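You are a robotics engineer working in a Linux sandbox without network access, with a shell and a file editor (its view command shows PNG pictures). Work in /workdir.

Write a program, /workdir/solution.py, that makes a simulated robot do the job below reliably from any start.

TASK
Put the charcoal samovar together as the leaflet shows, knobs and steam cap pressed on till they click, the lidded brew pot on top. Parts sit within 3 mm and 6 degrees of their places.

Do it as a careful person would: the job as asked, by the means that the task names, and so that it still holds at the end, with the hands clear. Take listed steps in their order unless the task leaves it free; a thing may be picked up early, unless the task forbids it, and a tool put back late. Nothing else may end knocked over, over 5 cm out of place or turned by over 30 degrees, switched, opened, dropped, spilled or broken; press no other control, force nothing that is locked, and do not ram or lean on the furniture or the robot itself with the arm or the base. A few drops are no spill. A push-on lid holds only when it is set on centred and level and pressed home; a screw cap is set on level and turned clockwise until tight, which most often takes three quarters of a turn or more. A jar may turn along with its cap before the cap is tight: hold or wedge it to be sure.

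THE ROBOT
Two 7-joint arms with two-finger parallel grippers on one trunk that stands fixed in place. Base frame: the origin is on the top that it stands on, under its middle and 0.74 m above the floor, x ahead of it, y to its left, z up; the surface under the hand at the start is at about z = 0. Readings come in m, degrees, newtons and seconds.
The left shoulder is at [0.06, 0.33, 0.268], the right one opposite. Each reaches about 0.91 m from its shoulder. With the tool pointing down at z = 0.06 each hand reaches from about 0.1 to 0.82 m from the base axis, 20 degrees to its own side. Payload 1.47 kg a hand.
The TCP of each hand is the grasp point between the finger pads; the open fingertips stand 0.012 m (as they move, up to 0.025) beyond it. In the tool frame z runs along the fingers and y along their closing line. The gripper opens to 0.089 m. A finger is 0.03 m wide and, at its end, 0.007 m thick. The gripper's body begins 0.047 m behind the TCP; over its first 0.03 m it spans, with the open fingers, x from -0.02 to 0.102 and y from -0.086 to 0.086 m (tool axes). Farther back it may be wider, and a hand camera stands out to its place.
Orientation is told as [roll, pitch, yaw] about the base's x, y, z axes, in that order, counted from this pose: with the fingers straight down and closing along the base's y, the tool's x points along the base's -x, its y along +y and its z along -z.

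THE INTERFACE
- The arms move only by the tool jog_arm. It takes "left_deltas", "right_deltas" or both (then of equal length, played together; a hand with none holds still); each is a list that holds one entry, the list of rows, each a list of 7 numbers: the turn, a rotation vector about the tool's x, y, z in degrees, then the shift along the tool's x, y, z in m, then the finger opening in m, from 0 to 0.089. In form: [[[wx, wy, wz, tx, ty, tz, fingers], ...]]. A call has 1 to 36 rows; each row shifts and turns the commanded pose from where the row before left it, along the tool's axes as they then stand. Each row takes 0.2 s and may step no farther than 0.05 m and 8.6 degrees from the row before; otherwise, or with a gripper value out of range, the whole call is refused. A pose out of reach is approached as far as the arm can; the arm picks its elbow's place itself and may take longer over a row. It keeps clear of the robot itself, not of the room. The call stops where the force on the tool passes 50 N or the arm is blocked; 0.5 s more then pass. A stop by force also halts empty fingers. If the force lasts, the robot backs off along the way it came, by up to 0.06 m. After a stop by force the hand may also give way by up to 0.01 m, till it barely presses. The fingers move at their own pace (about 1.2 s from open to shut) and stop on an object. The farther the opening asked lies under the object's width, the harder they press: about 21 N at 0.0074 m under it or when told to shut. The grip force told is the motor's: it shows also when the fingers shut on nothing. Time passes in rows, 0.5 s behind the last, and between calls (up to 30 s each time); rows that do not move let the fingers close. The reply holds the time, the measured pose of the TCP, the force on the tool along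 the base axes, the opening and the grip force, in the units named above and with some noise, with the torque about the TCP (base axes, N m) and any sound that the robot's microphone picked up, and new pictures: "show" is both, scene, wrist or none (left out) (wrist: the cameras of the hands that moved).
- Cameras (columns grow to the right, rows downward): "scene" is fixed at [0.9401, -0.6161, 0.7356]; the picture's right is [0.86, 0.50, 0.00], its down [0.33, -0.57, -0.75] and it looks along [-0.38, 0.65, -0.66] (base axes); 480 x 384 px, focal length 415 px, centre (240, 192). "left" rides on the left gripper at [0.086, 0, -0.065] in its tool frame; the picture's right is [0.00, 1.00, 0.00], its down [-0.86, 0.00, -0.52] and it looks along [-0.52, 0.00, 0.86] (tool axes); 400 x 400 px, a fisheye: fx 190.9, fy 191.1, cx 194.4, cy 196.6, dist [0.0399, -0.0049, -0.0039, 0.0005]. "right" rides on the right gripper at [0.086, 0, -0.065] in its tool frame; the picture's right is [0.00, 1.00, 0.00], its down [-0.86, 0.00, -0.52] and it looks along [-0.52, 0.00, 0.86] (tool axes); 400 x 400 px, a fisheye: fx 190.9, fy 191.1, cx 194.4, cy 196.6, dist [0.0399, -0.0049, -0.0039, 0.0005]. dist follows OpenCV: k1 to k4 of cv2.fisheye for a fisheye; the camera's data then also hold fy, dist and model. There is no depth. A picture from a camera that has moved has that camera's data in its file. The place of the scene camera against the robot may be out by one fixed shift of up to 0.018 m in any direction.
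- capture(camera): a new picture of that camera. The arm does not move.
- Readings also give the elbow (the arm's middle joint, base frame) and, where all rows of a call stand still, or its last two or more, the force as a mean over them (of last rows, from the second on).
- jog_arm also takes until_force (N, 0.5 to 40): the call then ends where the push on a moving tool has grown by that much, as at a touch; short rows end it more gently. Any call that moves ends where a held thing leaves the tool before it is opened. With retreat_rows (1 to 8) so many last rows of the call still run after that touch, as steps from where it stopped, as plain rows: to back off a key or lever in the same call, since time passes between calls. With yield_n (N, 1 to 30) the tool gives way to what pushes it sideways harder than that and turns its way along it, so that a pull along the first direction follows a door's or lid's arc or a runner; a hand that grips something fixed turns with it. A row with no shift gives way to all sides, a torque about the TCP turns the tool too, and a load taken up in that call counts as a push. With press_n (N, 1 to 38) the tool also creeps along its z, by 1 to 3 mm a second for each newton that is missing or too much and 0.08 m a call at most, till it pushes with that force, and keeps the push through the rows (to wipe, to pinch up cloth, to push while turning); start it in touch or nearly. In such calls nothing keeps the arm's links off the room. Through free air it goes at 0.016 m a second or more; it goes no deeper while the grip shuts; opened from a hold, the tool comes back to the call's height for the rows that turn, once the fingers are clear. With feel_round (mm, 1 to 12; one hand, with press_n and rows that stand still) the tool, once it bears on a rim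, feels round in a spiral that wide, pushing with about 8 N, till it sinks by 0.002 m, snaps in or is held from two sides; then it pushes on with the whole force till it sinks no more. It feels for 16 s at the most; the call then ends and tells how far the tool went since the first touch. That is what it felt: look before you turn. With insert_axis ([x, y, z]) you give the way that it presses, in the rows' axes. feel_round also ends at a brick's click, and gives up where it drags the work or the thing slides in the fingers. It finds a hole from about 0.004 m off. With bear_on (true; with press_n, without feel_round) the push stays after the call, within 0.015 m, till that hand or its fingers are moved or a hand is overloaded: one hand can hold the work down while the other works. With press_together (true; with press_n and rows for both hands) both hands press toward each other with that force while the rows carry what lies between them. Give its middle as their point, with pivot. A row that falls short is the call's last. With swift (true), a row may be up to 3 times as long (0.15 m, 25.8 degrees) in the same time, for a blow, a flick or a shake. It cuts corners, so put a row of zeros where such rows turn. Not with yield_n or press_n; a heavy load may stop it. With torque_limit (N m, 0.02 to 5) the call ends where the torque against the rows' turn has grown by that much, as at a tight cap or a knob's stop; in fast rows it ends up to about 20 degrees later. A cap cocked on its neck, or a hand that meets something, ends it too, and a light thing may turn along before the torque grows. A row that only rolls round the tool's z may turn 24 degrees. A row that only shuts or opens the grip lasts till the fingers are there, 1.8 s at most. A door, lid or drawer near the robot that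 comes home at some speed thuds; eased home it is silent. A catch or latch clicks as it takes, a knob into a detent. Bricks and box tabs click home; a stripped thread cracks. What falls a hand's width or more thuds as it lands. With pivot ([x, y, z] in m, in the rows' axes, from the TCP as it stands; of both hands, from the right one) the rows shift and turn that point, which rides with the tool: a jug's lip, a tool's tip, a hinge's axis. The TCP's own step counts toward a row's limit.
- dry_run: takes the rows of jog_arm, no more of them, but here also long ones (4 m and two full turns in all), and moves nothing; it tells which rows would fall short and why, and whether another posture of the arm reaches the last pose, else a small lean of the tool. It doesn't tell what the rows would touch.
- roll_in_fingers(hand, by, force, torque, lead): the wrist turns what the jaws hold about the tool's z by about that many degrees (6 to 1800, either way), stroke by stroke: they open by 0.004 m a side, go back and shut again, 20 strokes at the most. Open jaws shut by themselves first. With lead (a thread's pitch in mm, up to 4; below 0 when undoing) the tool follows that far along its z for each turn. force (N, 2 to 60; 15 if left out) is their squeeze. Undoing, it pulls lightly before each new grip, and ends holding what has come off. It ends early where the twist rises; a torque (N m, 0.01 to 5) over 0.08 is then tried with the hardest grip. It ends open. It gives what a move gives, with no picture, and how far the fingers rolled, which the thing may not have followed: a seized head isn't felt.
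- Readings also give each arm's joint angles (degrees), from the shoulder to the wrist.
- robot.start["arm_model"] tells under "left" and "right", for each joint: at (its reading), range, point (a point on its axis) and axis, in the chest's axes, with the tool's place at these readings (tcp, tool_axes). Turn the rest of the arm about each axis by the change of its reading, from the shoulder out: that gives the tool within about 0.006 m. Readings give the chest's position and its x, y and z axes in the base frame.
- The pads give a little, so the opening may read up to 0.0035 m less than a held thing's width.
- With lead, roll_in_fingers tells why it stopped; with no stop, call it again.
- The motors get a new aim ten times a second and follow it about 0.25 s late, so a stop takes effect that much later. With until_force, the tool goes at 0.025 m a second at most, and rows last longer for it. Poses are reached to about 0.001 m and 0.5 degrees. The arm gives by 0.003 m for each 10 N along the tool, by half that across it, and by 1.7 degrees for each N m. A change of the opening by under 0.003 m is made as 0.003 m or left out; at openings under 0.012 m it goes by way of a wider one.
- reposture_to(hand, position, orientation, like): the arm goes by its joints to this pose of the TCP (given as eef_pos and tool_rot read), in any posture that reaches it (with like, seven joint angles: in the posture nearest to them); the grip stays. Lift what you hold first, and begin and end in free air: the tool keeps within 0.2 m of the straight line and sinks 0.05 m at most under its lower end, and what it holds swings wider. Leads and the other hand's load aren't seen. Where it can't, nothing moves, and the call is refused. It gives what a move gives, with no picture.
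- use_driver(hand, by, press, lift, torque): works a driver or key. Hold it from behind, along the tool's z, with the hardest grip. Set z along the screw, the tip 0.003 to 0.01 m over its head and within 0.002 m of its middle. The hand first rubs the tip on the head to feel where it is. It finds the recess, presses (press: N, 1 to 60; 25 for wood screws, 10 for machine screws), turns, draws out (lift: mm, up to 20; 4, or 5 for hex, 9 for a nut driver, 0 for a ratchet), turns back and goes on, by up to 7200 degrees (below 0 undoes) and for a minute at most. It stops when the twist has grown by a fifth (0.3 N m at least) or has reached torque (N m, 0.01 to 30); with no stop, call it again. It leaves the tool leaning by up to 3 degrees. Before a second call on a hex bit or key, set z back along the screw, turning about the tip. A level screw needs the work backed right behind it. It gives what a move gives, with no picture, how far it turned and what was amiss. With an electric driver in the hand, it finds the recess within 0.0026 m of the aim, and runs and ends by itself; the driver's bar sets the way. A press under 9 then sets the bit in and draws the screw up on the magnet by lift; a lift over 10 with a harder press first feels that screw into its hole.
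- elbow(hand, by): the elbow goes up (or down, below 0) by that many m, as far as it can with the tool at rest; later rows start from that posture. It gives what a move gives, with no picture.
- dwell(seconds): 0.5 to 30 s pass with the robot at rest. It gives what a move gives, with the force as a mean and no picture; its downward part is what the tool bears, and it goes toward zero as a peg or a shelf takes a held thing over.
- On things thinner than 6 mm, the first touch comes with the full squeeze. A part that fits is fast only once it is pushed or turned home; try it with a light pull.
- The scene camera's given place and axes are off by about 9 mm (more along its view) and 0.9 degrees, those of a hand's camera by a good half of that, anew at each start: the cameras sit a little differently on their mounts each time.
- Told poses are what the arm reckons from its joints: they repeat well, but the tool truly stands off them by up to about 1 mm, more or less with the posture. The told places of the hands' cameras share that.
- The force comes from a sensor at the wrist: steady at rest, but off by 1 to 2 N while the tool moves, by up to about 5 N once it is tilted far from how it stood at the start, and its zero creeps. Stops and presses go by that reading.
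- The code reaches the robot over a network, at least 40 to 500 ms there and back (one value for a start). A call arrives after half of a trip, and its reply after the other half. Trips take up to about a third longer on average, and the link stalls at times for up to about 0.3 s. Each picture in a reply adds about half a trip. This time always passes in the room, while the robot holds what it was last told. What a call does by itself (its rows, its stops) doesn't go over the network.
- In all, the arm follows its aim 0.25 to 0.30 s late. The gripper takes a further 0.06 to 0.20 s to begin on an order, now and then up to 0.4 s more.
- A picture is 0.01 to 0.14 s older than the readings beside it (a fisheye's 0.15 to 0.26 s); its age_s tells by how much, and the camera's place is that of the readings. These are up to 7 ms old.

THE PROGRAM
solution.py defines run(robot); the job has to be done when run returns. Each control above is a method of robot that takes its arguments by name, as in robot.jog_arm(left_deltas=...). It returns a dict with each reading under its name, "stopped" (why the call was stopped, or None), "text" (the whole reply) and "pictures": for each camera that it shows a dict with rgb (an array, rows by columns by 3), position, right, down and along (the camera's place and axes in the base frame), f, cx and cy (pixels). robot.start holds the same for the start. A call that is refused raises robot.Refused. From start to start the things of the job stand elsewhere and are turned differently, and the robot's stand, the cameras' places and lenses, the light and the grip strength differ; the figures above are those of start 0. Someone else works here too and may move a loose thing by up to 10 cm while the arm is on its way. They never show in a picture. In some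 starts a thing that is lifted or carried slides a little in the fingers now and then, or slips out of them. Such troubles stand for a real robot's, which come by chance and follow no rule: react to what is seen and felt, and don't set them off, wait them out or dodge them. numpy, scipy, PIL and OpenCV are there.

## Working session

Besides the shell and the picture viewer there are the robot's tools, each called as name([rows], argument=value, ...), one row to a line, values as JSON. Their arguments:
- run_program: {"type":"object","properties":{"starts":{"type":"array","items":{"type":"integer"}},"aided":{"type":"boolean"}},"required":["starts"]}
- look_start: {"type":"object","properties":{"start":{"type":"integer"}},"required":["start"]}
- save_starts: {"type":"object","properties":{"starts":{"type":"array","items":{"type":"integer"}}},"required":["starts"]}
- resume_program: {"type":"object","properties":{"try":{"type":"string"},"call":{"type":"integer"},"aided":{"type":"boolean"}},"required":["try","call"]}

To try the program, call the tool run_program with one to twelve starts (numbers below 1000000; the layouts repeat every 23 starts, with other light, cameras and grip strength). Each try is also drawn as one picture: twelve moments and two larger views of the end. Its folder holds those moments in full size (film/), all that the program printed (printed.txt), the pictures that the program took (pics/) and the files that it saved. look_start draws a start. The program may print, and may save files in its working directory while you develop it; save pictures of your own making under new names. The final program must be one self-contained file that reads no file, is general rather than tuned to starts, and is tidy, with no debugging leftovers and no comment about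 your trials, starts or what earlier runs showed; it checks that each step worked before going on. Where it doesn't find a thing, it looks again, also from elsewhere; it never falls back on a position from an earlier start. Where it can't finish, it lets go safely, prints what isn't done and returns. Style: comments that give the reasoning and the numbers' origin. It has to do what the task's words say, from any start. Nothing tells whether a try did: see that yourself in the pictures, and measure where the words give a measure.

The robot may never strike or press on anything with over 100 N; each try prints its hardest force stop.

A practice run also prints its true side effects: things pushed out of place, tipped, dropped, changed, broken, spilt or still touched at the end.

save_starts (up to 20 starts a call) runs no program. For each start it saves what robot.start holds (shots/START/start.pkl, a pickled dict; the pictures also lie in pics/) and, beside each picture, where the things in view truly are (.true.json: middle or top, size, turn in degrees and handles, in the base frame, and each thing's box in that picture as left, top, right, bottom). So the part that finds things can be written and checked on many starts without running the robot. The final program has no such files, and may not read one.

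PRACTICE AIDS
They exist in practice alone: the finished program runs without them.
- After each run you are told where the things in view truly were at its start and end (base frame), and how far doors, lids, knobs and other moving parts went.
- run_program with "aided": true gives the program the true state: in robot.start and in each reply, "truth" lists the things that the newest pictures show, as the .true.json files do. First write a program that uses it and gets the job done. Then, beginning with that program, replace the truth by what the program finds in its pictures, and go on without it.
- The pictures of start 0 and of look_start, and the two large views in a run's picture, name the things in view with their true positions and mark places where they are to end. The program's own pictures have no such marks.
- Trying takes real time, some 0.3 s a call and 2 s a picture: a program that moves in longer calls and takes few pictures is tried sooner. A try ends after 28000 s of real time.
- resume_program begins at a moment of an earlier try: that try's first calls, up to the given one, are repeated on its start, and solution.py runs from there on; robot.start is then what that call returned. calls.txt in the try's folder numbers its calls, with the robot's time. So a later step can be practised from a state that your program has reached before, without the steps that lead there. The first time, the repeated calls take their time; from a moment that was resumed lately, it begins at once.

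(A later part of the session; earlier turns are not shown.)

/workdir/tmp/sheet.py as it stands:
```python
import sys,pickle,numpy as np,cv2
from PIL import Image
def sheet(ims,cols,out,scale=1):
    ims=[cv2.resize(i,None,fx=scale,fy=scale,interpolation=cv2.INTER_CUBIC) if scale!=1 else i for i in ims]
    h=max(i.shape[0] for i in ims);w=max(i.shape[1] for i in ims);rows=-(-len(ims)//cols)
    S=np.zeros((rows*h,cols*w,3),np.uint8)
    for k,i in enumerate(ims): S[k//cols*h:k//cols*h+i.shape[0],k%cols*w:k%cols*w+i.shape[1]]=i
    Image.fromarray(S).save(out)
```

```bash
cd /workdir && cat src/45_find.py src/50_arm.py
```

```text
# ---------------------------------------------------------------- finding the things

def level(shift, twist):
    """The leeway of a thing that stands upright at a known height."""
    return np.array([shift, shift, 0, 0, 0, twist], float)


def loose(shift, twist):
    return np.array([shift] * 3 + [twist] * 3, float)


def find_standing(kind, evidence, low, high, step, yaws):
    """The best place for a thing that stands on the table, from a grid of places and the yaws."""
    spots = at_height(lattice(low, high, step).reshape(-1, 2), kind.middle[2])
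    middles = np.repeat(spots, len(yaws), 0)
    turns = np.tile([turn(Z * yaw) for yaw in yaws], (len(spots), 1, 1))
    return climb(kind, middles, turns, evidence, level(0.6 * step, 6 * (len(yaws) > 1)), keep=1)[0]


def spun(thing, yaw):
    """The thing turned about its own axis."""
    return Thing(thing.kind, thing.pose @ Pose(R=turn(Z * yaw)))


def find_samovar(kind, views, others, near, calibrate=False):
    """The samovar, as far as it is built, within a good 10 cm of a place. With calibrate, the mounts of the cameras
    are corrected on it. The round body comes first, since the thin forks can't be matched till all else is right."""
    evidence = [Evidence(view, others) for view in views]
    body = find_standing(BODY if calibrate else kind, evidence, near[:2] - 0.12, near[:2] + 0.13, 0.02, [0])
    body = fit(Thing(BODY, body.pose), views, others, level(0.02, 0), (16, 12, 10, 8, 6, 5, 4, 3), calibrate=calibrate)
    evidence = [Evidence(view, others, body.middle, kind.radius) for view in views]
    samovar = max((spun(Thing(kind, body.pose), yaw) for yaw in range(0, 360, 2)), key=lambda s: match(s, evidence))
    return fit(samovar, views, others, level(0.005, 3), (5, 4, 3, 2, 2, 1.5, 1.5), calibrate=calibrate)


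def find_leaflet(evidence, others):
    """It stands between the arms and faces away from the robot."""
    leaflet = find_standing(LEAFLET, evidence, (0.12, -0.2), (0.36, 0.2), 0.04, range(60, 121, 15))
    # Its printed frame makes rival edges, so the fit is begun from several places.
    views = [e.view for e in evidence]
    fits = [fit(Thing(LEAFLET, leaflet.pose.nudged(np.array([x, y, 0, 0, 0, yaw]))), views, others, level(0.03, 8),
                (12, 8, 5, 3, 2)) for x, y, yaw in ((0, 0, 0), (0.01, 0.02, 4), (0.01, -0.02, -4))]
    return max(fits, key=lambda thing: support(thing, views, others)[0])


def find_boards(evidence, others):
    """Wood on wood shows by its edges alone: the pictures are laid flat on the table, and on either side of
    the robot the rectangle with the clearest four sides is a board."""
    cell, views, boards = 0.002, [e.view for e in evidence], []
    for side in (-1, 1):
        corner = np.array([0.52 - 0.32, side * 0.27 - 0.32])
        points = at_height(lattice(corner, corner + 0.639, cell), BOARD_TOP * MM)
        slopes, count = 0, 0
        for e in evidence:
            seen = ndimage.binary_erosion(e.read(e.pose.inv(points), WOOD)[1], iterations=2)[..., None]
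            flat = tones(sample(e.view.image, e.view.project(points)))
            slopes, count = slopes + np.stack(np.gradient(flat, axis=(1, 0))) * seen, count + seen
        slopes = np.clip(slopes / (count + 0.5), -0.06, 0.06).astype(np.float32)
        size, best = slopes.shape[1:3], (-1, None)
        half = np.round(np.array(BOARD_HALF) * MM / cell).astype(int)
        for yaw in np.arange(0, 180, 1.5):
            warp = cv2.getRotationMatrix2D((size[1] / 2, size[0] / 2), yaw, 1)
            score = 0
            for k, normal in enumerate(turn(Z * yaw).T[:2]):
                across = cv2.warpAffine(np.float32(normal[0] * slopes[0] + normal[1] * slopes[1]), warp, size)
                window = (1, 2 * half[1]) if k == 0 else (2 * half[0], 1)
                clear = np.linalg.norm(cv2.blur(across, window, borderType=cv2.BORDER_CONSTANT), axis=2) ** 0.5
                score = score + np.roll(clear, half[k], 1 - k) + np.roll(clear, -half[k], 1 - k)
            score[:half[1]] = score[-half[1]:] = score[:, :half[0]] = score[:, -half[0]:] = 0
            row, column = np.unravel_index(score.argmax(), size)
            spot = corner + cell * cv2.invertAffineTransform(warp) @ (column, row, 1)
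            best = max(best, (score.max(), Pose([*spot, 0], turn(Z * yaw))), key=lambda b: b[0])
        boards.append(fit(Thing(BOARD, best[1]), views, others, level(0.003, 1), (3, 2)))
    return boards


def find_fixtures(boards, views, others):
    """The holders and rails are on one of the boards, one way round or the other."""
    guesses = [spun(Thing(FIXTURES, board.pose), yaw) for board in boards for yaw in (0, 180)]
    return max(guesses, key=lambda guess: support(guess, views, others)[0])


def rest_turns(kind):
    """Ways in which a part may be turned to start a search from: upright, upside down and lying."""
    tips = [np.eye(3)] + [turn(X * 180)] * (not kind.reversible)
    turns = [tip @ turn(Z * yaw) for tip in tips for yaw in range(0, kind.period or 1, 20)]
    return np.array(turns + [turn(Z * yaw) @ turn(X * 90) @ turn(Z * roll)
                             for yaw in range(0, 180 if kind.reversible else 360, 20)
                             for roll in range(0, kind.period or 1, 45)])


def search(kind, spot, evidence, shift, ground):
    """The ways in which a part may lie near the spot, by colour, the best first."""
    turns = rest_turns(kind)
    spots = spot + shift * np.array([(0, 0, 0), X, Y, -X, -Y])
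    return climb(kind, np.repeat(spots, len(turns), 0), np.tile(turns, (len(spots), 1, 1)), evidence,
                 loose(shift, 14), ground)


def sightings(kind, evidence, count):
    """The places where most pictures agree on the part's colour, at the heights where its middle can be."""
    cell, found = 0.004, []
    material = np.bincount(kind.dots[1], kind.dots[2].sum(0)).argmax()
    standing = kind.high[2] - kind.middle[2]
    for z in {round(floor + height, 2) for floor in (0, BOARD_TOP * MM) for height in (min(kind.high[1], standing), standing)}:
        points = at_height(lattice(*FIELD, cell), z)
        odds, seen = np.sum([e.read(e.pose.inv(points).astype(np.float32), material) for e in evidence], 0)
        # A patch of the part's own size counts, a wider field of its colour does not.
        votes, size = np.maximum(odds + 0.5 * seen, 0) / (seen + 3), min(kind.high[1], 0.025) / cell
        votes = ndimage.gaussian_filter(votes, 0.5 * size) - ndimage.gaussian_filter(votes, 2.5 * size)
        peaks = (votes == ndimage.maximum_filter(votes, 7)) & (votes > 0.05)
        found += zip(votes[peaks], points[peaks])
    best = []
    for vote, point in sorted(found, key=lambda f: -f[0]):
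        if len(best) < count and all(np.linalg.norm((point - other)[:2]) > 0.015 for _, other in best):
            best.append((vote, point))
    return best


def merit(thing, evidence, others):
    """How well the pictures bear the thing out, by its edges and its colours: over 0.4 if it is there."""
    return support(thing, [e.view for e in evidence], others)[0] * np.clip(match(thing, evidence)[1] / 0.3, 0, 1)


def find_part(kind, evidence, others, ground, ruled_out):
    """The part at the best of its sightings, or None."""
    best, most = None, 0.3
    for vote, spot in sightings(kind, evidence, 6 + len(ruled_out)):
        if any(np.linalg.norm((spot - other)[:2]) < 0.012 for other in ruled_out):
            continue
        near = [e for e in evidence if e.view.shows(e.view.project(spot))]
        part = search(kind, spot, near, 0.002 + 0.2 * kind.radius, ground)[0]
        if match(part, near)[1] > 0.1:
            part = fit(part, [e.view for e in near], others, loose(0.003, 8), (3, 2, 1.5))
            if (value := merit(part, near, others) + 0.5 * vote) > most:
                best, most = part, value
        if most > 0.85:
            break
    return best


def turned_about_middle(thing, R):
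    return Thing(thing.kind, thing.pose.nudged(np.r_[0, 0, 0, turn_of(R)], thing.kind.middle))


def difference(thing, pose):
    """How far (m) and by how many degrees the thing is off a pose, its symmetries allowed for."""
    kind, R = thing.kind, pose.R.T @ thing.pose.R
    tilt = angle(R[:, 2], Z)
    if kind.period:
        tilt = min(np.linalg.norm(turn_of(R @ turn(Z * yaw))) for yaw in range(0, 360, kind.period))
    return np.linalg.norm(thing.middle - pose(kind.middle)), min(tilt, 180 - tilt) if kind.reversible else tilt


def with_pins_found(lid, views, others):
    """The lid turned so that its pins and vent, brass on brass and too small for colour, lie on edges."""
    yaws = np.arange(0, 360, 2)
    shares = [support(spun(Thing(PINS, lid.pose), yaw), views, others + [lid])[0] for yaw in yaws]
    return spun(lid, yaws[np.argmax(shares)])


def let_down(part, ground):
    """A part that is nearly on end stands exactly so, and one that is nearly on the ground rests on it."""
    end = Z * np.sign(part.pose.axis[2])
    if angle(part.pose.axis, end) < 10:
        part = turned_about_middle(part, swing(part.pose.axis, end))
    gap = (part.cloud[:, 2] - ground(part.cloud)).min()
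    return Thing(part.kind, part.pose.shifted(-Z * gap * (abs(gap) < 0.0025)))


def examine(guess, views, others, ground):
    """How a part lies that is thought to be near the guess, from close views; and the merit of that."""
    kind, aloft = guess.kind, guess.cloud[:, 2].min() > 0.05
    evidence = [Evidence(view, others, guess.middle, 1.5 * kind.radius + 0.015) for view in views]
    finds = search(kind, guess.middle, evidence, 0.002 + 0.2 * kind.radius, None if aloft else ground)
    # Colour hardly tells one end from the other, and of the chunky knobs and cap not even where the axis is.
    options = finds + [turned_about_middle(found, turn(found.pose.R[:, 1] * 180)) for found in finds]
    if kind in (KNOB, CAP):
        options += [turned_about_middle(finds[0], R @ finds[0].pose.R.T) for R in rest_turns(kind)]
    guesses = []
    for option in options:
        if all(difference(option, other.pose)[1] > 25 for other in guesses):
            guesses.append(option)
    if kind is POT:
        guesses.append(spun(guesses[0], 180))

    def worth(thing):
        return support(thing, views, others)[0] + 0.5 * match(thing, evidence)[1]

    part = max((fit(start, views, others, loose(0.003, 10), (5, 4, 3, 2, 1.5)) for start in guesses + [guess]), key=worth)
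    if kind is LID:
        part = fit(with_pins_found(part, views, others), views, others, loose(0.001, 2), (2, 1.5))
    resting = fit(let_down(part, ground), views, others, level(0.002, 3), (2, 1.5))
    part = resting if worth(resting) > worth(part) - 0.04 else part
    # A round part is counted as turned so that its y axis is level, which gives it a level closing line.
    return part if kind.period else spun(part, bearing(part.pose.R[2])), merit(part, evidence, others)
# ---------------------------------------------------------------- the arms

DOWN = np.diag([-1.0, 1.0, -1.0])  # the tool's axes at roll = pitch = yaw = 0


class Trouble(Exception):
    """A step did not go as it should."""


class Chain:
    """Kinematics of one arm, from the joint axes that the robot tells."""

    def __init__(self, model, chest):
        self.at = np.array(model['at'])
        self.points = chest(model['point'])
        self.axes = unit(np.array(model['axis'])) @ chest.R.T
        u, _, vt = np.linalg.svd(np.array(model['tool_axes']).T)
        self.tool = chest @ Pose(model['tcp'], u @ vt)
        self.shoulder = self.points[0]
        self.side = np.sign(self.shoulder[1])

    def forward(self, joints):
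        """The tool's pose, and a point and the direction of each joint axis."""
        R, p, points, axes = np.eye(3), np.zeros(3), [], []
        for point, axis, change in zip(self.points, self.axes, joints - self.at):
            points.append(R @ point + p)
            axes.append(R @ axis)
            R = R @ turn(axis * change)
            p = points[-1] - R @ point
        return Pose(p, R) @ self.tool, np.array(points), np.array(axes)

    def solve(self, pose):
        """Joint angles for the pose with the elbow straight up (third joint at 0), or None."""
        wrist = pose.p - 0.247 * pose.axis - self.shoulder
        if np.linalg.norm(wrist) > 0.72:  # the links from the shoulder to the wrist, laid end to end
            return None
        yaw = bearing((swing(pose.axis, -Z) @ pose.R @ DOWN)[:, 0])
        joints = np.array([-self.side * bearing(wrist), 20, 0, 100, 0, 60,
                           self.side * ((yaw - bearing(wrist)) % 360 - 180)])
        used = [0, 1, 3, 4, 5, 6]
        for _ in range(12):
            tool, points, axes = self.forward(joints)
            error = np.concatenate([pose.p - tool.p, 0.3 * cv2.Rodrigues(pose.R @ tool.R.T)[0].ravel()])
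            if np.linalg.norm(error) < 0.0005:
                joints[6] = (joints[6] + 180) % 360 - 180
                return joints
            slope = np.hstack([np.cross(axes, tool.p - points), 0.3 * axes])[used]
            step = np.degrees(np.linalg.solve(slope @ slope.T + 2e-5 * np.eye(6), slope @ error))
            joints[used] += step * min(1, 25 / np.abs(step).max())
        return None


class Link:
    """The robot, its newest readings and the number of clicks that it has heard."""

    def __init__(self, robot):
        self.robot, self.reading, self.clicks = robot, robot.start, 0

    def call(self, tool, **arguments):
        """Tells why the call was stopped, or None."""
        try:
            self.reading = getattr(self.robot, tool)(**arguments)
        except self.robot.Refused as refusal:
            raise Trouble(f'{tool} was refused: {refusal}') from refusal
        self.clicks += any(sound in str(self.reading.get('heard')) for sound in ('snap', 'click'))
        return self.reading['stopped']


class Arm:
    """One hand, its camera and the moves that it can make. load is the held part, in the tool frame."""

    def __init__(self, link, name):
        self.link, self.name, self.camera = link, name, Camera()
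        start = link.reading
        self.chain = Chain(start['arm_model'][name], Pose(start['chest position'], np.array(start['chest axes']).T))
        self.opening, self.load, self.load_width = WIDE, None, 0

    def read(self, key):
        return np.array(self.link.reading[f'{self.name}_{key}'])

    @property
    def pose(self):
        R = Rotation.from_euler('xyz', self.read('tool_rot'), degrees=True).as_matrix()
        return Pose(self.read('eef_pos'), R @ DOWN)

    @property
    def width(self):
        return float(self.read('grip_width'))

    @property
    def gripping(self):
        """The pads give by up to 3.5 mm; fingers that have closed farther have lost the part."""
        return self.width > self.load_width - 0.0035

    def look(self):
        picture = self.link.robot.capture(camera=self.name)['pictures'][self.name]
        return View(picture, self.camera, self.pose, self.width)

    def jog(self, steps, **options):
        """Play rows of turn and shift with the present opening; tells why they were stopped, or None."""
        rows = [[*map(float, step), float(self.opening)] for step in steps]
        return self.link.call('jog_arm', **{f'{self.name}_deltas': [rows]}, **options)

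    def set_opening(self, opening):
        """A row that only moves the fingers lasts till they are there."""
        if opening != self.opening:
            self.opening = opening
            self.jog([np.zeros(6)])

    def check(self, stopped, goal):
        """A move must end at its goal with the load in the hand; one that is out of reach ends without a word."""
        if self.load and not self.gripping:
            raise Trouble(f'the {self.load.kind.name} slipped out of the fingers')
        if stopped:
            raise Trouble(f'the {self.name} arm was stopped: {stopped}')
        if goal and np.linalg.norm(self.pose.p - goal.p) > 0.005:
            raise Trouble(f'the {self.name} arm fell short')

    def move(self, goal, step=0.03, touch=None):
        """Go straight to the goal, a step (m) a row. With touch, stop at that force (N), and tell if it came."""
        start = self.pose
        twist, shift = turn_of(start.R.T @ goal.R), goal.p - start.p
        n = int(max(np.linalg.norm(shift) / step, np.linalg.norm(twist) / 5)) + 1
        steps = [np.r_[twist / n, shift / n @ start.R @ turn(twist * k / n)] for k in range(n)] + [np.zeros(6)]
        for first in range(0, n, 35):
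            stopped = self.jog(steps[first:first + 35 + (first + 35 >= n)], **{'until_force': touch} if touch else {})
            touched = bool(touch and stopped and 'as was asked' in stopped)
            self.check(not touched and stopped, not touched and first + 35 >= n and goal)
            if touched:
                return True
        return False

    def settle(self, goal):
        """A move ends up to 1.7 mm off; a second and third bring the tool within half a millimetre."""
        for _ in range(3):
            if np.linalg.norm(self.pose.p - goal.p) > 0.0004 or np.linalg.norm(turn_of(self.pose.R.T @ goal.R)) > 0.4:
                self.move(goal, 0.01)

    def swing_to(self, goal, joints):
        """Go by the joints. Unlike a jog, which lets the elbow wander sideways, this keeps it up."""
        orientation = Rotation.from_matrix(goal.R @ DOWN).as_euler('xyz', degrees=True)
        self.check(self.link.call('reposture_to', hand=self.name, position=goal.p.tolist(),
                                  orientation=orientation.tolist(), like=joints.tolist()), goal)
```

```bash
cd /workdir && cat src/55_scene.py src/60_plan.py src/70_job.py
```

```text
# ---------------------------------------------------------------- what is known of the table

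class Scene:
    """The things as they are believed to lie. Parts are loose, placed on the samovar, or in a hand and in no list."""

    def __init__(self):
        self.samovar = self.leaflet = self.fixtures = None
        self.boards, self.loose, self.placed = [], [], []
        self.whole = SAMOVAR

    def things(self, *but):
        known = [self.samovar, self.leaflet, self.fixtures, *self.boards, *self.loose, *self.placed]
        return [thing for thing in known if thing and thing not in but]

    @property
    def assembly(self):
        """The samovar and what is on it, as one thing."""
        return Thing(self.whole, self.samovar.pose)

    @property
    def top(self):
        return self.whole.high[2]

    def set_placed(self, parts):
        self.placed = parts
        pieces = [piece.moved(self.samovar.pose.inv @ part.pose) for part in parts for piece in part.kind.shape.pieces]
        self.whole = Kind(SAMOVAR.name, SAMOVAR.shape.pieces + pieces, 2, period=360)

    def move_samovar(self, pose):
        change = pose @ self.samovar.pose.inv
        for thing in [self.samovar] + self.placed:
            thing.pose = change @ thing.pose

    def ground(self, points):
        """The height of the table or board under points."""
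        height = np.zeros(points.shape[:-1])
        for board in self.boards:
            local = abs(board.pose.inv(points))
            height[(local[..., 0] < BOARD_HALF[0] * MM) & (local[..., 1] < BOARD_HALF[1] * MM)] = BOARD_TOP * MM
        return height

    def floor(self, points):
        """How low a hand may go. Before the things are found, it stays over the samovar's 0.15 m and, near the
        robot, over the leaflet's 0.265 m. Later it keeps over the tea glasses that stand beyond the left board."""
        if not self.boards:
            return np.where(points[..., 0] < FIELD[0, 0] + 0.02, 0.275, 0.155)
        beyond = points[..., 1] > max(board.pose.p[1] for board in self.boards) + 0.26
        return np.where(beyond, 0.11, self.ground(points))

    def space(self, *but):
        return Space(self.things(*but), self.floor)


class Space:
    """The room that some things and the floor leave for a hand and its arm."""

    EASY = 0.008  # more room than this round the hand is no gain

    def __init__(self, things, floor):
        self.floor, self.strains = floor, {}
        self.points = np.asfortranarray(np.vstack([np.zeros((0, 3))] + [thing.cloud for thing in things]))
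        # The leaflet is found to within a centimetre or so, and any touch could shift it.
        self.slack = np.concatenate([[]] + [np.full(len(thing.kind.cloud), 0.015 * (thing.kind is LEAFLET))
                                            for thing in things])
        self.tall = np.flatnonzero(self.points[:, 2] > 0.08)[::5]

    def height(self, tool, hand):
        """Of the hand's lowest corner over the floor."""
        corners = tool(hand.corners)
        return (corners[:, 2] - self.floor(corners)).min()

    def room(self, tool, hand, shifts=((0, 0, 0),), most=EASY):
        """The narrowest gap between the things and the hand at that pose, shifted in these ways."""
        shifts = np.array(shifts) @ tool.R
        local = tool.R.T @ (self.points.T - tool.p[:, None])

        def within(points, slack, low, high):
            outside = np.maximum(low[:, None] - points, points - high[:, None])
            return np.flatnonzero(np.maximum(np.maximum(*outside[:2]), outside[2]) < most + slack)

        near = within(local, self.slack, hand.low + shifts.min(0), hand.high + shifts.max(0))
        local, slack = local[:, near], self.slack[near]
        for shift in shifts:
            if most > 0:
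                near = within(local, slack, hand.low + shift, hand.high + shift)
                most = (hand.distance(local[:, near].T - shift) - slack[near]).min(initial=most)
        return most

    def link_room(self, chain, joints):
        """The narrowest gap between the things and the arm's links, which are 55 mm in radius."""
        room = 1
        for a, b in pairwise(chain.forward(joints)[1][[0, 2, 3, 4, 6]]):
            off = self.points[self.tall] - a
            off -= np.clip(off @ (b - a) / ((b - a) @ (b - a)), 0, 1)[:, None] * (b - a)
            room = (np.linalg.norm(off, axis=1) - self.slack[self.tall] - 0.055).min(initial=room)
        return room

    def strain(self, arm, tool):
        """0 for an easy posture, growing towards the limits, inf beyond them. The limits keep off the stretched
        elbow, the straight wrist (where the arm flips), the ends of the joints' ranges and the things. A hand that
        leans sideways needs some of the last joint's range to rise. Like poses share one answer."""
        key = arm.name, *np.round(tool.p / 0.01), *np.round(tool.R.ravel() / 0.03)
        if key not in self.strains:
            q = arm.chain.solve(tool)
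            margins = np.array([-1] if q is None else [
                q[3] - 30, 172 - q[3], q[5] - 14, 150 - q[5], 110 - abs(q[4]), 168 - abs(q[6]) - abs(q[4]) / 2,
                self.link_room(arm.chain, q) / MM])
            self.strains[key] = np.inf if margins.min() < 0 else (np.maximum(1 - margins / 25, 0) ** 2).sum()
        return self.strains[key]

    def access(self, tool, width, rise, clearances):
        """The cost of the narrow places for a hand that carries a part straight up or down by rise, and that
        comes or goes along its fingers, opened by one of the clearances; and the best opening."""
        carrying = self.room(tool, hand_at(width), np.arange(0, rise + MM, 0.0125)[:, None] * Z)
        best = np.inf, None
        for k, clearance in enumerate(clearances):
            opening = min(width + clearance, WIDE)
            room = self.room(tool, hand_at(opening), np.linspace(0, -HOVER, 4)[:, None] * tool.axis, carrying)
            cost = (1 - room / self.EASY) ** 2 + 0.3 * k
            if room > 0.001 and cost < best[0]:
                best = cost, opening
            if room == carrying:
                break
        return best
# ---------------------------------------------------------------- planning grasps and views
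# Costs are in one measure: 1 is about as bad as a joint at its limit or a gap that has all but closed.

HOVER = 0.045  # the open hand stops this far back from a grasp to look
LIFT = 0.025   # a part goes straight up by this much first, which takes the key out of its holder
MOST_LEAN = 62  # at more the gripper's side meets the table

# Where a part can be pinched: the height on its axis and the width there, how far the fingertips should reach past
# that point (all mm), the azimuths of the closing line, and a cost.
AROUND = range(0, 360, 15)
HOLDS = {GRIP: [(0, 18, 7, AROUND, 0)],
         KEY: [(38.2, 5.8, 10, (0, 180), 0), (38.2, 31.8, 7, (90, 270), 0.5)],
         FLUE: [(107, 32, 12, AROUND, 0.2), (13, 32, 12, AROUND, 0.2), (60, 32, 12, AROUND, 0)],
         LID: [(26, 43.2, 6.5, AROUND, 0)],
         CAP: [(11, 16.8, 6, AROUND, 0), (4, 16.8, 6, AROUND, 0.2)],
         KNOB: [(16.6, 19.6, 7.5, AROUND, 0), (4, 17.2, 5, AROUND, 0.5)],
         CROWN: [(28.6, 58, 8.6, AROUND, 0), (4, 41.6, 5, AROUND, 0.5)],
         POT: [(32, 58, 12, AROUND, 0)],
         POT_LID: [(20, 13.6, 5.5, AROUND, 0), (8, 40, 6, AROUND, 0.5)]}

Grasp = namedtuple('Grasp', 'pose width cost')  # pose: of the tool, in the part's frame
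Placing = namedtuple('Placing', 'cost pose opening')  # pose: of the part
Plan = namedtuple('Plan', 'cost arm grasp opening placing')


@cache
def grasps_of(kind):
    """The holds with the hand pitched about the closing line, and with the part in the middle of the pads or near
    a corner of them, which lets a leaning hand come closer to the ground."""
    grasps = []
    for height, width, depth, azimuths, cost in HOLDS[kind]:
        for pitch, side, past in product(range(0, 360, 10), (0, 5, -5, 9.5, -9.5), {depth, 5}):
            R = turn(Y * pitch) @ DOWN
            tool = Pose(Z * height * MM - R @ (side * MM, 0, tip_of(width * MM) - past * MM), R)
            grasps += [Grasp(Pose(R=turn(Z * azimuth)) @ tool, width * MM, cost + (side / 15) ** 2 + 0.05 * (depth - past))
                       for azimuth in azimuths]
    return grasps


def symmetries(kind, period=None):
    """The turns of a part about its middle that change nothing."""
    return [Pose().nudged(np.r_[0, 0, 0, flip, 0, 0], kind.middle) @ Pose(R=turn(Z * spin))
            for flip in (0, 180)[:1 + kind.reversible] for spin in range(0, 360, period or kind.period or 15)]


def lean_cost(downward, most):
    lean = np.degrees(np.arccos(np.clip(downward, -1, 1)))
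    return np.where(lean <= most, (lean / most) ** 2, np.inf)


class Destination:
    """Where a part may be put: in any of the attitudes at any of the level sites, each a pose with a cost."""

    def __init__(self, space, attitudes, sites, most_lean, rise):
        self.space, self.most_lean, self.rise, self.known = space, most_lean, rise, {}
        self.attitudes, self.sites = attitudes, sorted(sites, key=lambda site: site[0])
        self.costs = np.array([cost for cost, _ in attitudes])
        self.ups = np.array([pose.R[2] for _, pose in attitudes])

    def priors(self, axes):
        """The cost of each attitude for a tool that points along these axes of the part."""
        return lean_cost(-axes @ self.ups.T, self.most_lean) + self.costs

    def visit(self, arm, tool, width):
        """The cost of setting down with the tool at that pose, and the opening to let go with."""
        key = arm.name, width, *np.round(tool.p, 4), *np.round(tool.R.ravel(), 2)
            # Where a corner of the pads meets the ground first, the part may fall the last few millimetres.
            fall = max(MM - self.space.height(tool, hand_at(width)), 0)
            cost, opening = fall / 0.004 if fall < 0.006 else np.inf, None
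            tool = tool.shifted(Z * fall)
            for pose in (tool, tool.shifted(Z * self.rise)):
                if cost < np.inf:
                    cost += self.space.strain(arm, pose) / 2
            if cost < np.inf:
                narrowness, opening = self.space.access(tool, width, self.rise, (0.012, 0.007))
                cost += narrowness
            self.known[key] = cost, opening

    def best(self, arm, grasp, limit=np.inf, now=None):
        """The best placing under the limit for a part in that grasp, or None; near the tool's pose now, if given."""
        priors, best = self.priors(grasp.pose.axis), None
        for k in np.argsort(priors):
            for site_cost, site in self.sites:
                pose = site @ self.attitudes[k][1]
                cost, tool = priors[k] + site_cost, pose @ grasp.pose
                if cost >= limit - 0.05:
                    break
                if now:
                    cost += np.linalg.norm(turn_of(now.R.T @ tool.R)) / 40 + np.linalg.norm((now.p - tool.p)[:2]) / 0.05
                if cost < limit:
                    more, opening = self.visit(arm, tool, grasp.width)
                    if cost + more < limit:
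                        best, limit = Placing(cost + more, pose, opening), cost + more
        return best


def onto(space, kind, pose, rise, most_lean=32):
    """A part's place as a destination. The hand stays near upright, so that the part goes in straight."""
    return Destination(space, [(0, Pose(R=pose.R) @ s) for s in symmetries(kind)], [(0, Pose(pose.p))], most_lean, rise)


def aside(scene, part, arms, tilts, bound_for):
    """A free spot on a board as a destination, for the part tilted in one of these ways (cost, degrees). The spot
    is within easy reach of the arm nearest to where the part is bound for."""
    kind = part.kind
    attitudes = []
    for (cost, tilt), spin in product(tilts, symmetries(kind, 15)):
        pose = Pose(R=turn(X * tilt)) @ spin
        attitudes.append((cost, pose.shifted(-at_height(pose(kind.middle), pose(kind.cloud)[:, 2].min()))))
    half = np.array(BOARD_HALF) * MM - kind.high[1] - 0.025
    spots = np.vstack([board.pose(at_height(lattice(-half, half, 0.015).reshape(-1, 2), BOARD_TOP * MM))
                       for board in scene.boards])
    taken = np.vstack([thing.cloud for thing in scene.things(part, *scene.boards)])
    room = KDTree(taken[:, :2]).query(spots[:, :2])[0] - kind.radius
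    arm = min(arms, key=lambda arm: np.linalg.norm(arm.chain.shoulder - bound_for))
    costs = (np.where(room > 0.008, np.maximum(1 - room / 0.06, 0) ** 2, np.inf)
             + np.linalg.norm((spots - part.middle)[:, :2], axis=1)
             + np.maximum(np.linalg.norm((spots - arm.chain.shoulder)[:, :2], axis=1) - 0.56, 0) / 0.05)
    space, sites = scene.space(part), []
    # A site is turned so that a hand can lean over it from the side to which the part's top is tilted.
    leaning = Pose(0.035 * Z, turn(X * 45) @ turn(Z * 90) @ DOWN)
    while len(sites) < 48 and costs.min() < np.inf:
        spot, cost = spots[costs.argmin()], costs.min()
        costs[np.linalg.norm(spots - spot, axis=1) < 0.05] = np.inf
        for yaw in (0, 30, 150, 180, 210, 330):
            site = Pose(spot, turn(Z * (bearing(spot - arm.chain.shoulder) + yaw)))
            ease = min(space.strain(arm, tool) + 2 - space.room(tool, hand_at(0.04), most=0.02) / 0.01
                       for tool in (site @ leaning, site @ leaning @ Pose(R=turn(Z * 180))))
            sites.append((cost + min(ease, 1.5), site))
    return Destination(space, attitudes, sites, MOST_LEAN, LIFT)


def plan_move(scene, arms, part, destination):
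    """The best arm, grasp and placing to bring the part to the destination, or None."""
    space, own = scene.space(part), Space([part], scene.floor)
    grasps = grasps_of(part.kind)
    axes = np.array([grasp.pose.axis for grasp in grasps])
    picking = np.array([grasp.cost for grasp in grasps]) + lean_cost(-axes @ part.pose.R[2], MOST_LEAN)
    priors = picking + destination.priors(axes).min(1) + (destination.sites or [(np.inf,)])[0][0]
    best = Plan(np.inf, *[None] * 4)
    for k in np.argsort(priors):
        if priors[k] >= best.cost - 0.15:
            break
        grasp = grasps[k]
        tool = part.pose @ grasp.pose
        if space.height(tool, hand_at(grasp.width)) < 0.0007 or own.room(tool, hand_at(grasp.width + 0.0015)) <= 0:
            continue
        narrowness = None
        for arm in arms:
            strain = sum(space.strain(arm, pose) for pose in (tool, tool.shifted(-HOVER * tool.axis))) / 2
            if priors[k] + strain >= best.cost:
                continue
            if narrowness is None:
                narrowness, opening = space.access(tool, grasp.width, LIFT, (0.02, 0.011))
                if opening and own.room(tool, hand_at(opening), np.linspace(0, -HOVER, 6)[:, None] * tool.axis) < MM:
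                    narrowness = np.inf
            cost = picking[k] + strain + narrowness
            if cost < best.cost and (placing := destination.best(arm, grasp, best.cost - cost)):
                best = Plan(cost + placing.cost, arm, grasp, opening, placing)
    return best if best.arm else None


def viewpoints(scene, arm, target, distance, count, elevations, subject=None):
    """Up to count tool poses from which the camera sees the target from different sides, in an order that turns
    the wrist one way. subject is the thing that is looked at."""
    space, hiders = scene.space(), scene.things(subject)
    outward = np.cross(unit(at_height(target - arm.chain.shoulder, 0)), Z)
    options = []
    for yaw, elevation, farther, lean in product(range(0, 360, 20), elevations, (1, 1.3, 1.7), (0, 15, 30)):
        direction = turn(Z * yaw) @ turn(Y * elevation) @ -X
        R = turn(outward * lean) @ turn(Z * yaw) @ DOWN
        if angle(R @ LENS.axis, -direction) < 35:
            cost = 2 * (farther - 1) + lean / 40 + abs(elevation - elevations[0]) / 40
            options.append((cost, direction, Pose(target + farther * distance * direction - R @ LENS.p, R)))

    @cache
    def cost_of(k):
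        cost, direction, tool = options[k]
        eye, hand = tool(LENS.p), hand_at(WIDE)
        if (space.height(tool, hand) < 0.015 or space.strain(arm, tool) == np.inf or space.room(tool, hand, most=0.015) < 0.015
                or hand.cast(LENS.p, -direction[None] @ tool.R, 0.005)[0] < np.inf):
            return np.inf
        rays = unit(target + 0.008 * SIGHTS[::20] - eye)
        hidden = np.min([np.full(len(rays), 9)] + [thing.cast(eye, rays)[0] for thing in hiders], 0)
        return cost + space.strain(arm, tool) + 3 * np.mean(hidden < np.linalg.norm(target - eye) - 0.02)

    chosen = []
    spacing = min(55, 170 / count)
    for _ in range(count):
        crowding = [sum(4 * max(1 - angle(direction, options[j][1]) / spacing, 0) ** 2 for j in chosen)
                    for _, direction, _ in options]
        best, least = None, 5
        for k in sorted(range(len(options)), key=lambda k: options[k][0] + crowding[k]):
            if options[k][0] + crowding[k] < least - 0.05 and cost_of(k) + crowding[k] < least:
                best, least = k, cost_of(k) + crowding[k]
        chosen += [] if best is None else [best]
    poses = sorted((options[k][2] for k in set(chosen)), key=lambda tool: arm.chain.solve(tool)[6])
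    return poses if arm.read('joint angles')[6] < 0 else poses[::-1]


def plan_route(scene, arm, goal, opening):
    """The lowest way to the goal: straight up to a first pose, by the joints to a second (given with its joint
    angles), straight down. It passes over the samovar and over the 10 cm round it to where it may be moved."""
    chain, space = arm.chain, scene.space()
    hands = Hand(arm.width, arm.load), Hand(arm.width if arm.load else opening, arm.load)

    def raised(pose, hand, height):
        """Where the arm can't reach so high, or something overhangs, the pose is drawn back as well."""
        low, needed = chain.solve(pose), space.room(pose, hand, most=0.002)
        inward, back = unit(at_height(chain.shoulder - pose.p, 0)), -at_height(pose.axis, 0)
        for aside_by in (0 * Z, 0.03 * inward, 0.06 * back, 0.06 * inward, 0.12 * back, 0.1 * inward):
            shift = Z * max(height - pose.p[2], 0) + aside_by
            q = chain.solve(pose.shifted(shift))
            if (q is not None and q[3] > 22 and q[5] > 8 and abs(q[6]) < 172 and (low is None or abs(q[6] - low[6]) < 90)
                    and space.room(pose, hand, np.linspace(0, 1, 10)[1:, None] * shift, 0.002) >= needed - 0.001):
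                return pose.shifted(shift), q
        return None

    def clear(q):
        tool, hand = chain.forward(q)[0], hands[1]
        corners = tool(hand.corners)
        if scene.samovar:
            near = np.linalg.norm((corners - scene.samovar.pose.p)[:, :2], axis=1) < 0.2
            if (corners[near, 2] < scene.top + 0.015).any():
                return False
        return space.height(tool, hand) > 0.015 and space.room(tool, hand, most=0.02) == 0.02 and space.link_room(chain, q) > 0

    for height in np.arange(min(arm.pose.p[2], goal.p[2]), 0.45, 0.025):
        up, down = raised(arm.pose, hands[0], height), raised(goal, hands[1], height)
        if up and down and all(map(clear, np.linspace(up[1], down[1], int(abs(down[1] - up[1])[:6].max() / 2
                                                                          + abs(down[1] - up[1])[6] / 15) + 2))):
            return up[0], *down
    raise Trouble(f'the {arm.name} arm finds no free way')
# ---------------------------------------------------------------- the job

# The leaflet's steps in their order. Each part has its place on a base (mm, in the base's frame), is free of the
# others when entry mm above it, and finds its way in from about play mm off.
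Step = namedtuple('Step', 'kind base place entry play')
STEPS = [Step(kind, base, Pose(np.array(at) * MM, turn(X * 90 * (kind is GRIP))), entry * MM, play * MM)
         for kind, base, at, entry, play in [
             (GRIP, SAMOVAR, (88, 0, 125.6), 13, 2), (GRIP, SAMOVAR, (-88, 0, 125.6), 13, 2),
             (KEY, SAMOVAR, (0, -88, 72.5), 18, 2.5), (FLUE, SAMOVAR, (0, 0, 66.4), 15, 3), (LID, SAMOVAR, (0, 0, 143), 43, 3),
             (CAP, LID, (0, 40, 13.5), 8, 1.5), (KNOB, LID, (40, 0, 14), 7.5, 1.5), (KNOB, LID, (-40, 0, 14), 7.5, 1.5),
             (CROWN, LID, (0, 0, 32), 11, 2.5), (POT, CROWN, (0, 0, 24), 10, 2.5), (POT_LID, POT, (0, 0, 45), 7, 2)]]
SEARCH_ORDER = LID, FLUE, POT, CROWN, POT_LID, KEY, GRIP, KNOB, CAP  # large and plain ones first


def seat_of(scene, step):
    base = next(thing for thing in [scene.samovar] + scene.placed if thing.kind is step.base)
    return base.pose @ step.place


def seat_destination(scene, step, part):
    """The part comes in from above all that is built."""
    seat = seat_of(scene, step)
    return onto(scene.space(part), step.kind, seat, scene.top + 0.02 - Thing(step.kind, seat).cloud[:, 2].min())


def holder_destination(scene, key):
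    place = scene.fixtures.pose @ Pose(np.array(KEY_HOLDER) * MM + Z * (BOARD_TOP + 0.5) * MM)
    attitudes = [(0, spin) for spin in symmetries(KEY, 15)]
    return Destination(scene.space(key), attitudes, [(0, place)], MOST_LEAN, 0.04)


def rest_destinations(scene, arms, part, bound_for):
    """Where a part can be put to be taken anew, the more useful first: the right way up, else on its side.
    A squat part may be let go somewhat tilted, by 0.4 of the angle at which it would topple."""
    kind = part.kind
    if kind is KEY:  # it can't stand by itself
        yield holder_destination(scene, part)
    elif kind is not GRIP:
        foot = kind.cloud[kind.cloud[:, 2] < 0.2 * MM, 0].max()
        yield aside(scene, part, arms, [(0, 0), (0.5, 0.4 * bearing((kind.middle[2], foot)))], bound_for)
    if abs(part.pose.axis[2]) < 0.7 or part.pose.axis[2] < 0 and not kind.reversible:
        yield aside(scene, part, arms, [(0, 85)] + [(0.5, 120)] * (kind in (KNOB, CAP)), bound_for)
```

```bash
cd /workdir && cat tmp/pt.py && cat tmp/dd.py && cat dv.py
```

```text
"""offline planner test"""
from dd import *
import time,json,types
class FakeLink:
    def __init__(s,st): s.reading=pickle.load(open(f'shots/{st}/start.pkl','rb'))
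def setpose(arm,pose,w=None):
    r=arm.link.reading; r[arm.name+'_eef_pos']=pose.p; r[arm.name+'_tool_rot']=Rotation.from_matrix(pose.R@DOWN).as_euler('xyz',degrees=True)
    q=arm.chain.solve(pose); r[arm.name+'_joint angles']=q
    if w is not None: r[arm.name+'_grip_width']=w
def drop(t,sc):
    t.pose=t.pose.shifted(-Z*(t.cloud[:,2]-sc.ground(t.cloud)).min()); 
    if not t.kind.period: t.pose=spun(t,bearing(t.pose.R[2])).pose
F=pickle.load(open('tmp/found.pkl','rb')); 
def scene_of(st,rng):
    T={}
    for c in ['scene','left','right']:
        for t in json.load(open(f'shots/{st}/pics/000_{c}.true.json'))['things']: T.setdefault(t['name'],{})[tuple(t['centre'])]=t
    T={n:list(v.values()) for n,v in T.items()}; sc=Scene(); sc.samovar=Thing(SAMOVAR,tpose(T['charcoal samovar'][0])); sc.leaflet=Thing(LEAFLET,tpose(T['samovar leaflet'][0]))
    y=sc.samovar.pose.p[1]
    pb=tpose(T['polishing board'][0]) if 'polishing board' in T else Pose([.54,y-.28,0],turn(Z*90))
    db=tpose(T['drying board'][0]) if 'drying board' in T else Pose([.54,pb.p[1]+.55,0],turn(Z*90))
    sc.boards=[Thing(BOARD,pb),Thing(BOARD,db)]; sc.fixtures=Thing(FIXTURES,pb)
    for n,L in T.items():
        k=KIND[n]
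        if k in(SAMOVAR,LEAFLET,BOARD): continue
        for u in L:
            t=Thing(k,tpose(u))
            if u['tilt']>3 and k is not GRIP:
                R=turn(heading(rng.uniform(0,360))*u['tilt'])@t.pose.R; t.pose=Pose(u['centre']-R@k.middle,R); drop(t,sc)
            elif k is GRIP: drop(t,sc)
            sc.loose.append(t)
    return sc
def lean(R): return angle(R[:,2],-Z)
def play(st,seed=0,mod=None,verbose=True):
    rng=np.random.default_rng(seed*100+st); sc=scene_of(st,rng); link=FakeLink(st); arms=[Arm(link,n) for n in('left','right')]; out=[]; ok=True
    if mod: mod(sc,rng)
    def route(arm,goal,op):
        try: plan_route(sc,arm,goal,op)
        except Trouble: out.append('NOROUTE')
        setpose(arm,goal,op)
    for step in STEPS:
        part=min((p for p in sc.loose if p.kind is step.kind),key=lambda p:np.linalg.norm(p.middle-seat_of(sc,step).p)); t0=time.time()
        for k in range(4):
            arm=min(arms,key=lambda a:np.linalg.norm(a.chain.shoulder-part.middle)); V=viewpoints(sc,arm,part.middle,.13+part.kind.radius,3,(58,45,72),part)
            if len(V)<3: out.append(f'V{len(V)}')
            for v in V: route(arm,v,WIDE)
            dest=seat_destination(sc,step,part); plan=plan_move(sc,arms,part,dest); direct=plan is not None; how=''
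            if not direct:
                for j,dest in enumerate(rest_destinations(sc,arms,part,seat_of(sc,step).p)):
                    if plan:=plan_move(sc,arms,part,dest): how=f'R{j}>'; break
            if plan is None: out.append(f'{part.kind.name} STUCK t{angle(part.pose.axis,Z):.0f}'); ok=False; break
            pick=part.pose@plan.grasp.pose; put=plan.placing.pose@plan.grasp.pose; arm=plan.arm
            out.append(f"{how}{part.kind.name[-4:]}:{arm.name[0]}{plan.cost:.1f}/{lean(pick.R):.0f}/{lean(put.R):.0f}"+(f"/t{angle(plan.placing.pose.axis,Z):.0f}" if how else ''))
            route(arm,pick.shifted(-HOVER*pick.axis),plan.opening); sc.loose.remove(part); arm.load=Thing(part.kind,plan.grasp.pose.inv); setpose(arm,pick.shifted(Z*LIFT),plan.grasp.width)
            route(arm,put.shifted(Z*dest.rise),plan.grasp.width); arm.load=None; setpose(arm,put.shifted(-HOVER*put.axis),plan.placing.opening)
            part.pose=plan.placing.pose; sc.loose.append(part)
            if direct: break
            tl=angle(part.pose.axis,Z)
            if tl<30 or(tl>150 and part.kind.reversible): part.pose=turned_about_middle(part,swing(part.pose.axis,Z*np.sign(part.pose.axis[2]))).pose
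            elif tl>100: part.pose=turned_about_middle(part,swing(part.pose.axis,unit(at_height(part.pose.axis,0.1)))).pose
            drop(part,sc)
        else: out.append('LOOP'); ok=False
        part.pose=seat_of(sc,step); 
        arm=min(arms,key=lambda a:np.linalg.norm(a.chain.shoulder-part.middle)); V=viewpoints(sc,arm,part.middle,.13+part.kind.radius,2,(45,58,35),part)
        if len(V)<2: out.append(f'W{len(V)}')
        for v in V: route(arm,v,WIDE)
        sc.loose.remove(part); sc.set_placed(sc.placed+[part])
        if time.time()-t0>8: out.append(f'[{time.time()-t0:.0f}s]')
    print(st,'OK' if ok else 'FAIL',sc.samovar.pose.p[:2],' '.join(out),flush=True)
if __name__=='__main__':
    for st in map(int,sys.argv[1:]): play(st)
"""dataset access on top of sol kinds"""
from dv import *
import glob,re
def runs(): return {int(re.search(r'start(\d+)',d).group(1)):d for d in sorted(glob.glob('/workdir/runs/01[12]_start*'))}
def load(st): return pickle.load(open(runs()[st]+'/shots.pkl','rb'))
MOUNT=pickle.load(open('/workdir/tmp/mounts.pkl','rb'))
KIND={'ring lid':LID,'samovar crown':CROWN,'brew pot lid':POT_LID,'little brew pot':POT,'wooden grip':GRIP,'copper flue':FLUE,'steam cap':CAP,'black lid knob':KNOB,'tap key':KEY,'charcoal samovar':SAMOVAR,'samovar leaflet':LEAFLET,'polishing board':BOARD,'drying board':BOARD}
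def tool_of(l,h): return Pose(l[h+'_eef_pos'],Rotation.from_euler('xyz',l[h+'_tool_rot'],degrees=True).as_matrix()@DOWN)
def tpose(t):
    R=turn(Z*t['yaw'])
    if t['name']=='wooden grip': return Pose(t['centre'],R@turn(X*90))
    if t['name']=='charcoal samovar': return Pose([*t['centre'][:2],0],R)@Pose([0,.0284,0])
    P=Pose([*t['centre'][:2],round(t['centre'][2]-t['size'][2]/2,2 if t['centre'][2]<.075 else 4)],R)
    return P
def views_of(S,cams,tag,hand=None):
    return [View(r['pictures'][h],cams[h],tool_of(l,h),l[h+'_grip_width']) for t,h,r,l in S if t==tag and hand in(None,h)]
def cams_of(st=None):
    c={h:Camera() for h in('left','right')}
    if st is not None:
        for h in c: c[h].mount=mount6(MOUNT[st][h])
    return c
def truth_of(S,tag,hand=None):
    T={}
    for t,h,r,l in S:
        if t==tag and hand in(None,h):
            for n in {u['name'] for u in r['truth']}:
                L=[u for u in r['truth'] if u['name']==n]
                if len(L)>=len(T.get(n,[])): T[n]=L
    return T
def draw(v,things,centre,half,n=300):
    im,to=crop(v,centre,half,n)
    for t in things: dots(im,to(outline(t,v,[o for o in things if o is not t])[0]))
    return im
"""dev helpers on top of sol.py"""
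import os; os.environ['OPENBLAS_NUM_THREADS']='1'; os.environ['OMP_NUM_THREADS']='1'
import sys,pickle,json; sys.path.insert(0,'/workdir'); sys.path.insert(0,'/workdir/tmp')
from sol import *
from sheet import sheet
np.set_printoptions(precision=2,suppress=True,linewidth=160)
def shots(run,name='shots.pkl'):
    import glob
    run=glob.glob(f'/workdir/runs/{run}*')[0]
    return pickle.load(open(f'{run}/{name}','rb'))
def crop(v,P,half,n=400,gamma=.75,up=Z):
    z=np.asarray(P)-v.pose.p; D=np.linalg.norm(z); z=z/D
    x=unit(np.cross(z,up)); y=np.cross(z,x)
    g=(np.arange(n)-(n-1)/2)*2*half/n
    Q=np.asarray(P)+g[None,:,None]*x+g[:,None,None]*y
    uv=v.project(Q).astype(np.float32)
    im=cv2.remap(v.rgb,uv,None,cv2.INTER_CUBIC); im=(255*(im/255.)**gamma).astype(np.uint8)
    def to(Xp):
        q=np.asarray(Xp)-v.pose.p; return np.stack([q@x,q@y],-1)/(q@z)[...,None]*D*n/(2*half)+(n-1)/2
    return im,to
def vis_edges(shape,pose,v):
    eye=pose.inv(v.pose.p); P,T,ok=shape.edges(eye); idx=np.nonzero(ok)[0]
    d=np.linalg.norm(P[idx]-eye,axis=1); t,_=shape.cast(eye,(P[idx]-eye)/d[:,None])
    return pose(P[idx[t>d-3e-4]])
def dots(im,uv,col=(0,255,255),r=0):
    for u,w in uv:
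        if abs(u)<1e4 and abs(w)<1e4: cv2.circle(im,(int(round(u)),int(round(w))),r,col,-1)
def overlay(v,shape,pose,half,n=400,centre=None,r=0,up=Z):
    im,to=crop(v,pose.p if centre is None else pose(centre),half,n,up=up); dots(im,to(vis_edges(shape,pose,v)),r=r); return im
def mount6(m): return Pose(m[:3],turn(m[3:]))
def gn(fun,x,steps,prior,scales,x0=None):
    x=np.array(x,float); x0=np.zeros_like(x) if x0 is None else x0; prior=np.asarray(prior,float)
    for sc in scales:
        r=fun(x); Jm=np.stack([(fun(x+e)-r)/h for e,h in zip(np.diag(steps),steps)],1)
        dx=np.zeros_like(x)
        for _ in range(5):
            w=1/(1+((r+Jm@dx)/sc)**2)**2/sc**2
            H=Jm.T@(Jm*w[:,None])+np.diag(1/prior**2)
            dx=-np.linalg.solve(H,Jm.T@(w*r)+(x-x0)/prior**2)
        x=x+dx
    return x,np.sqrt(np.diag(np.linalg.inv(H)))
```

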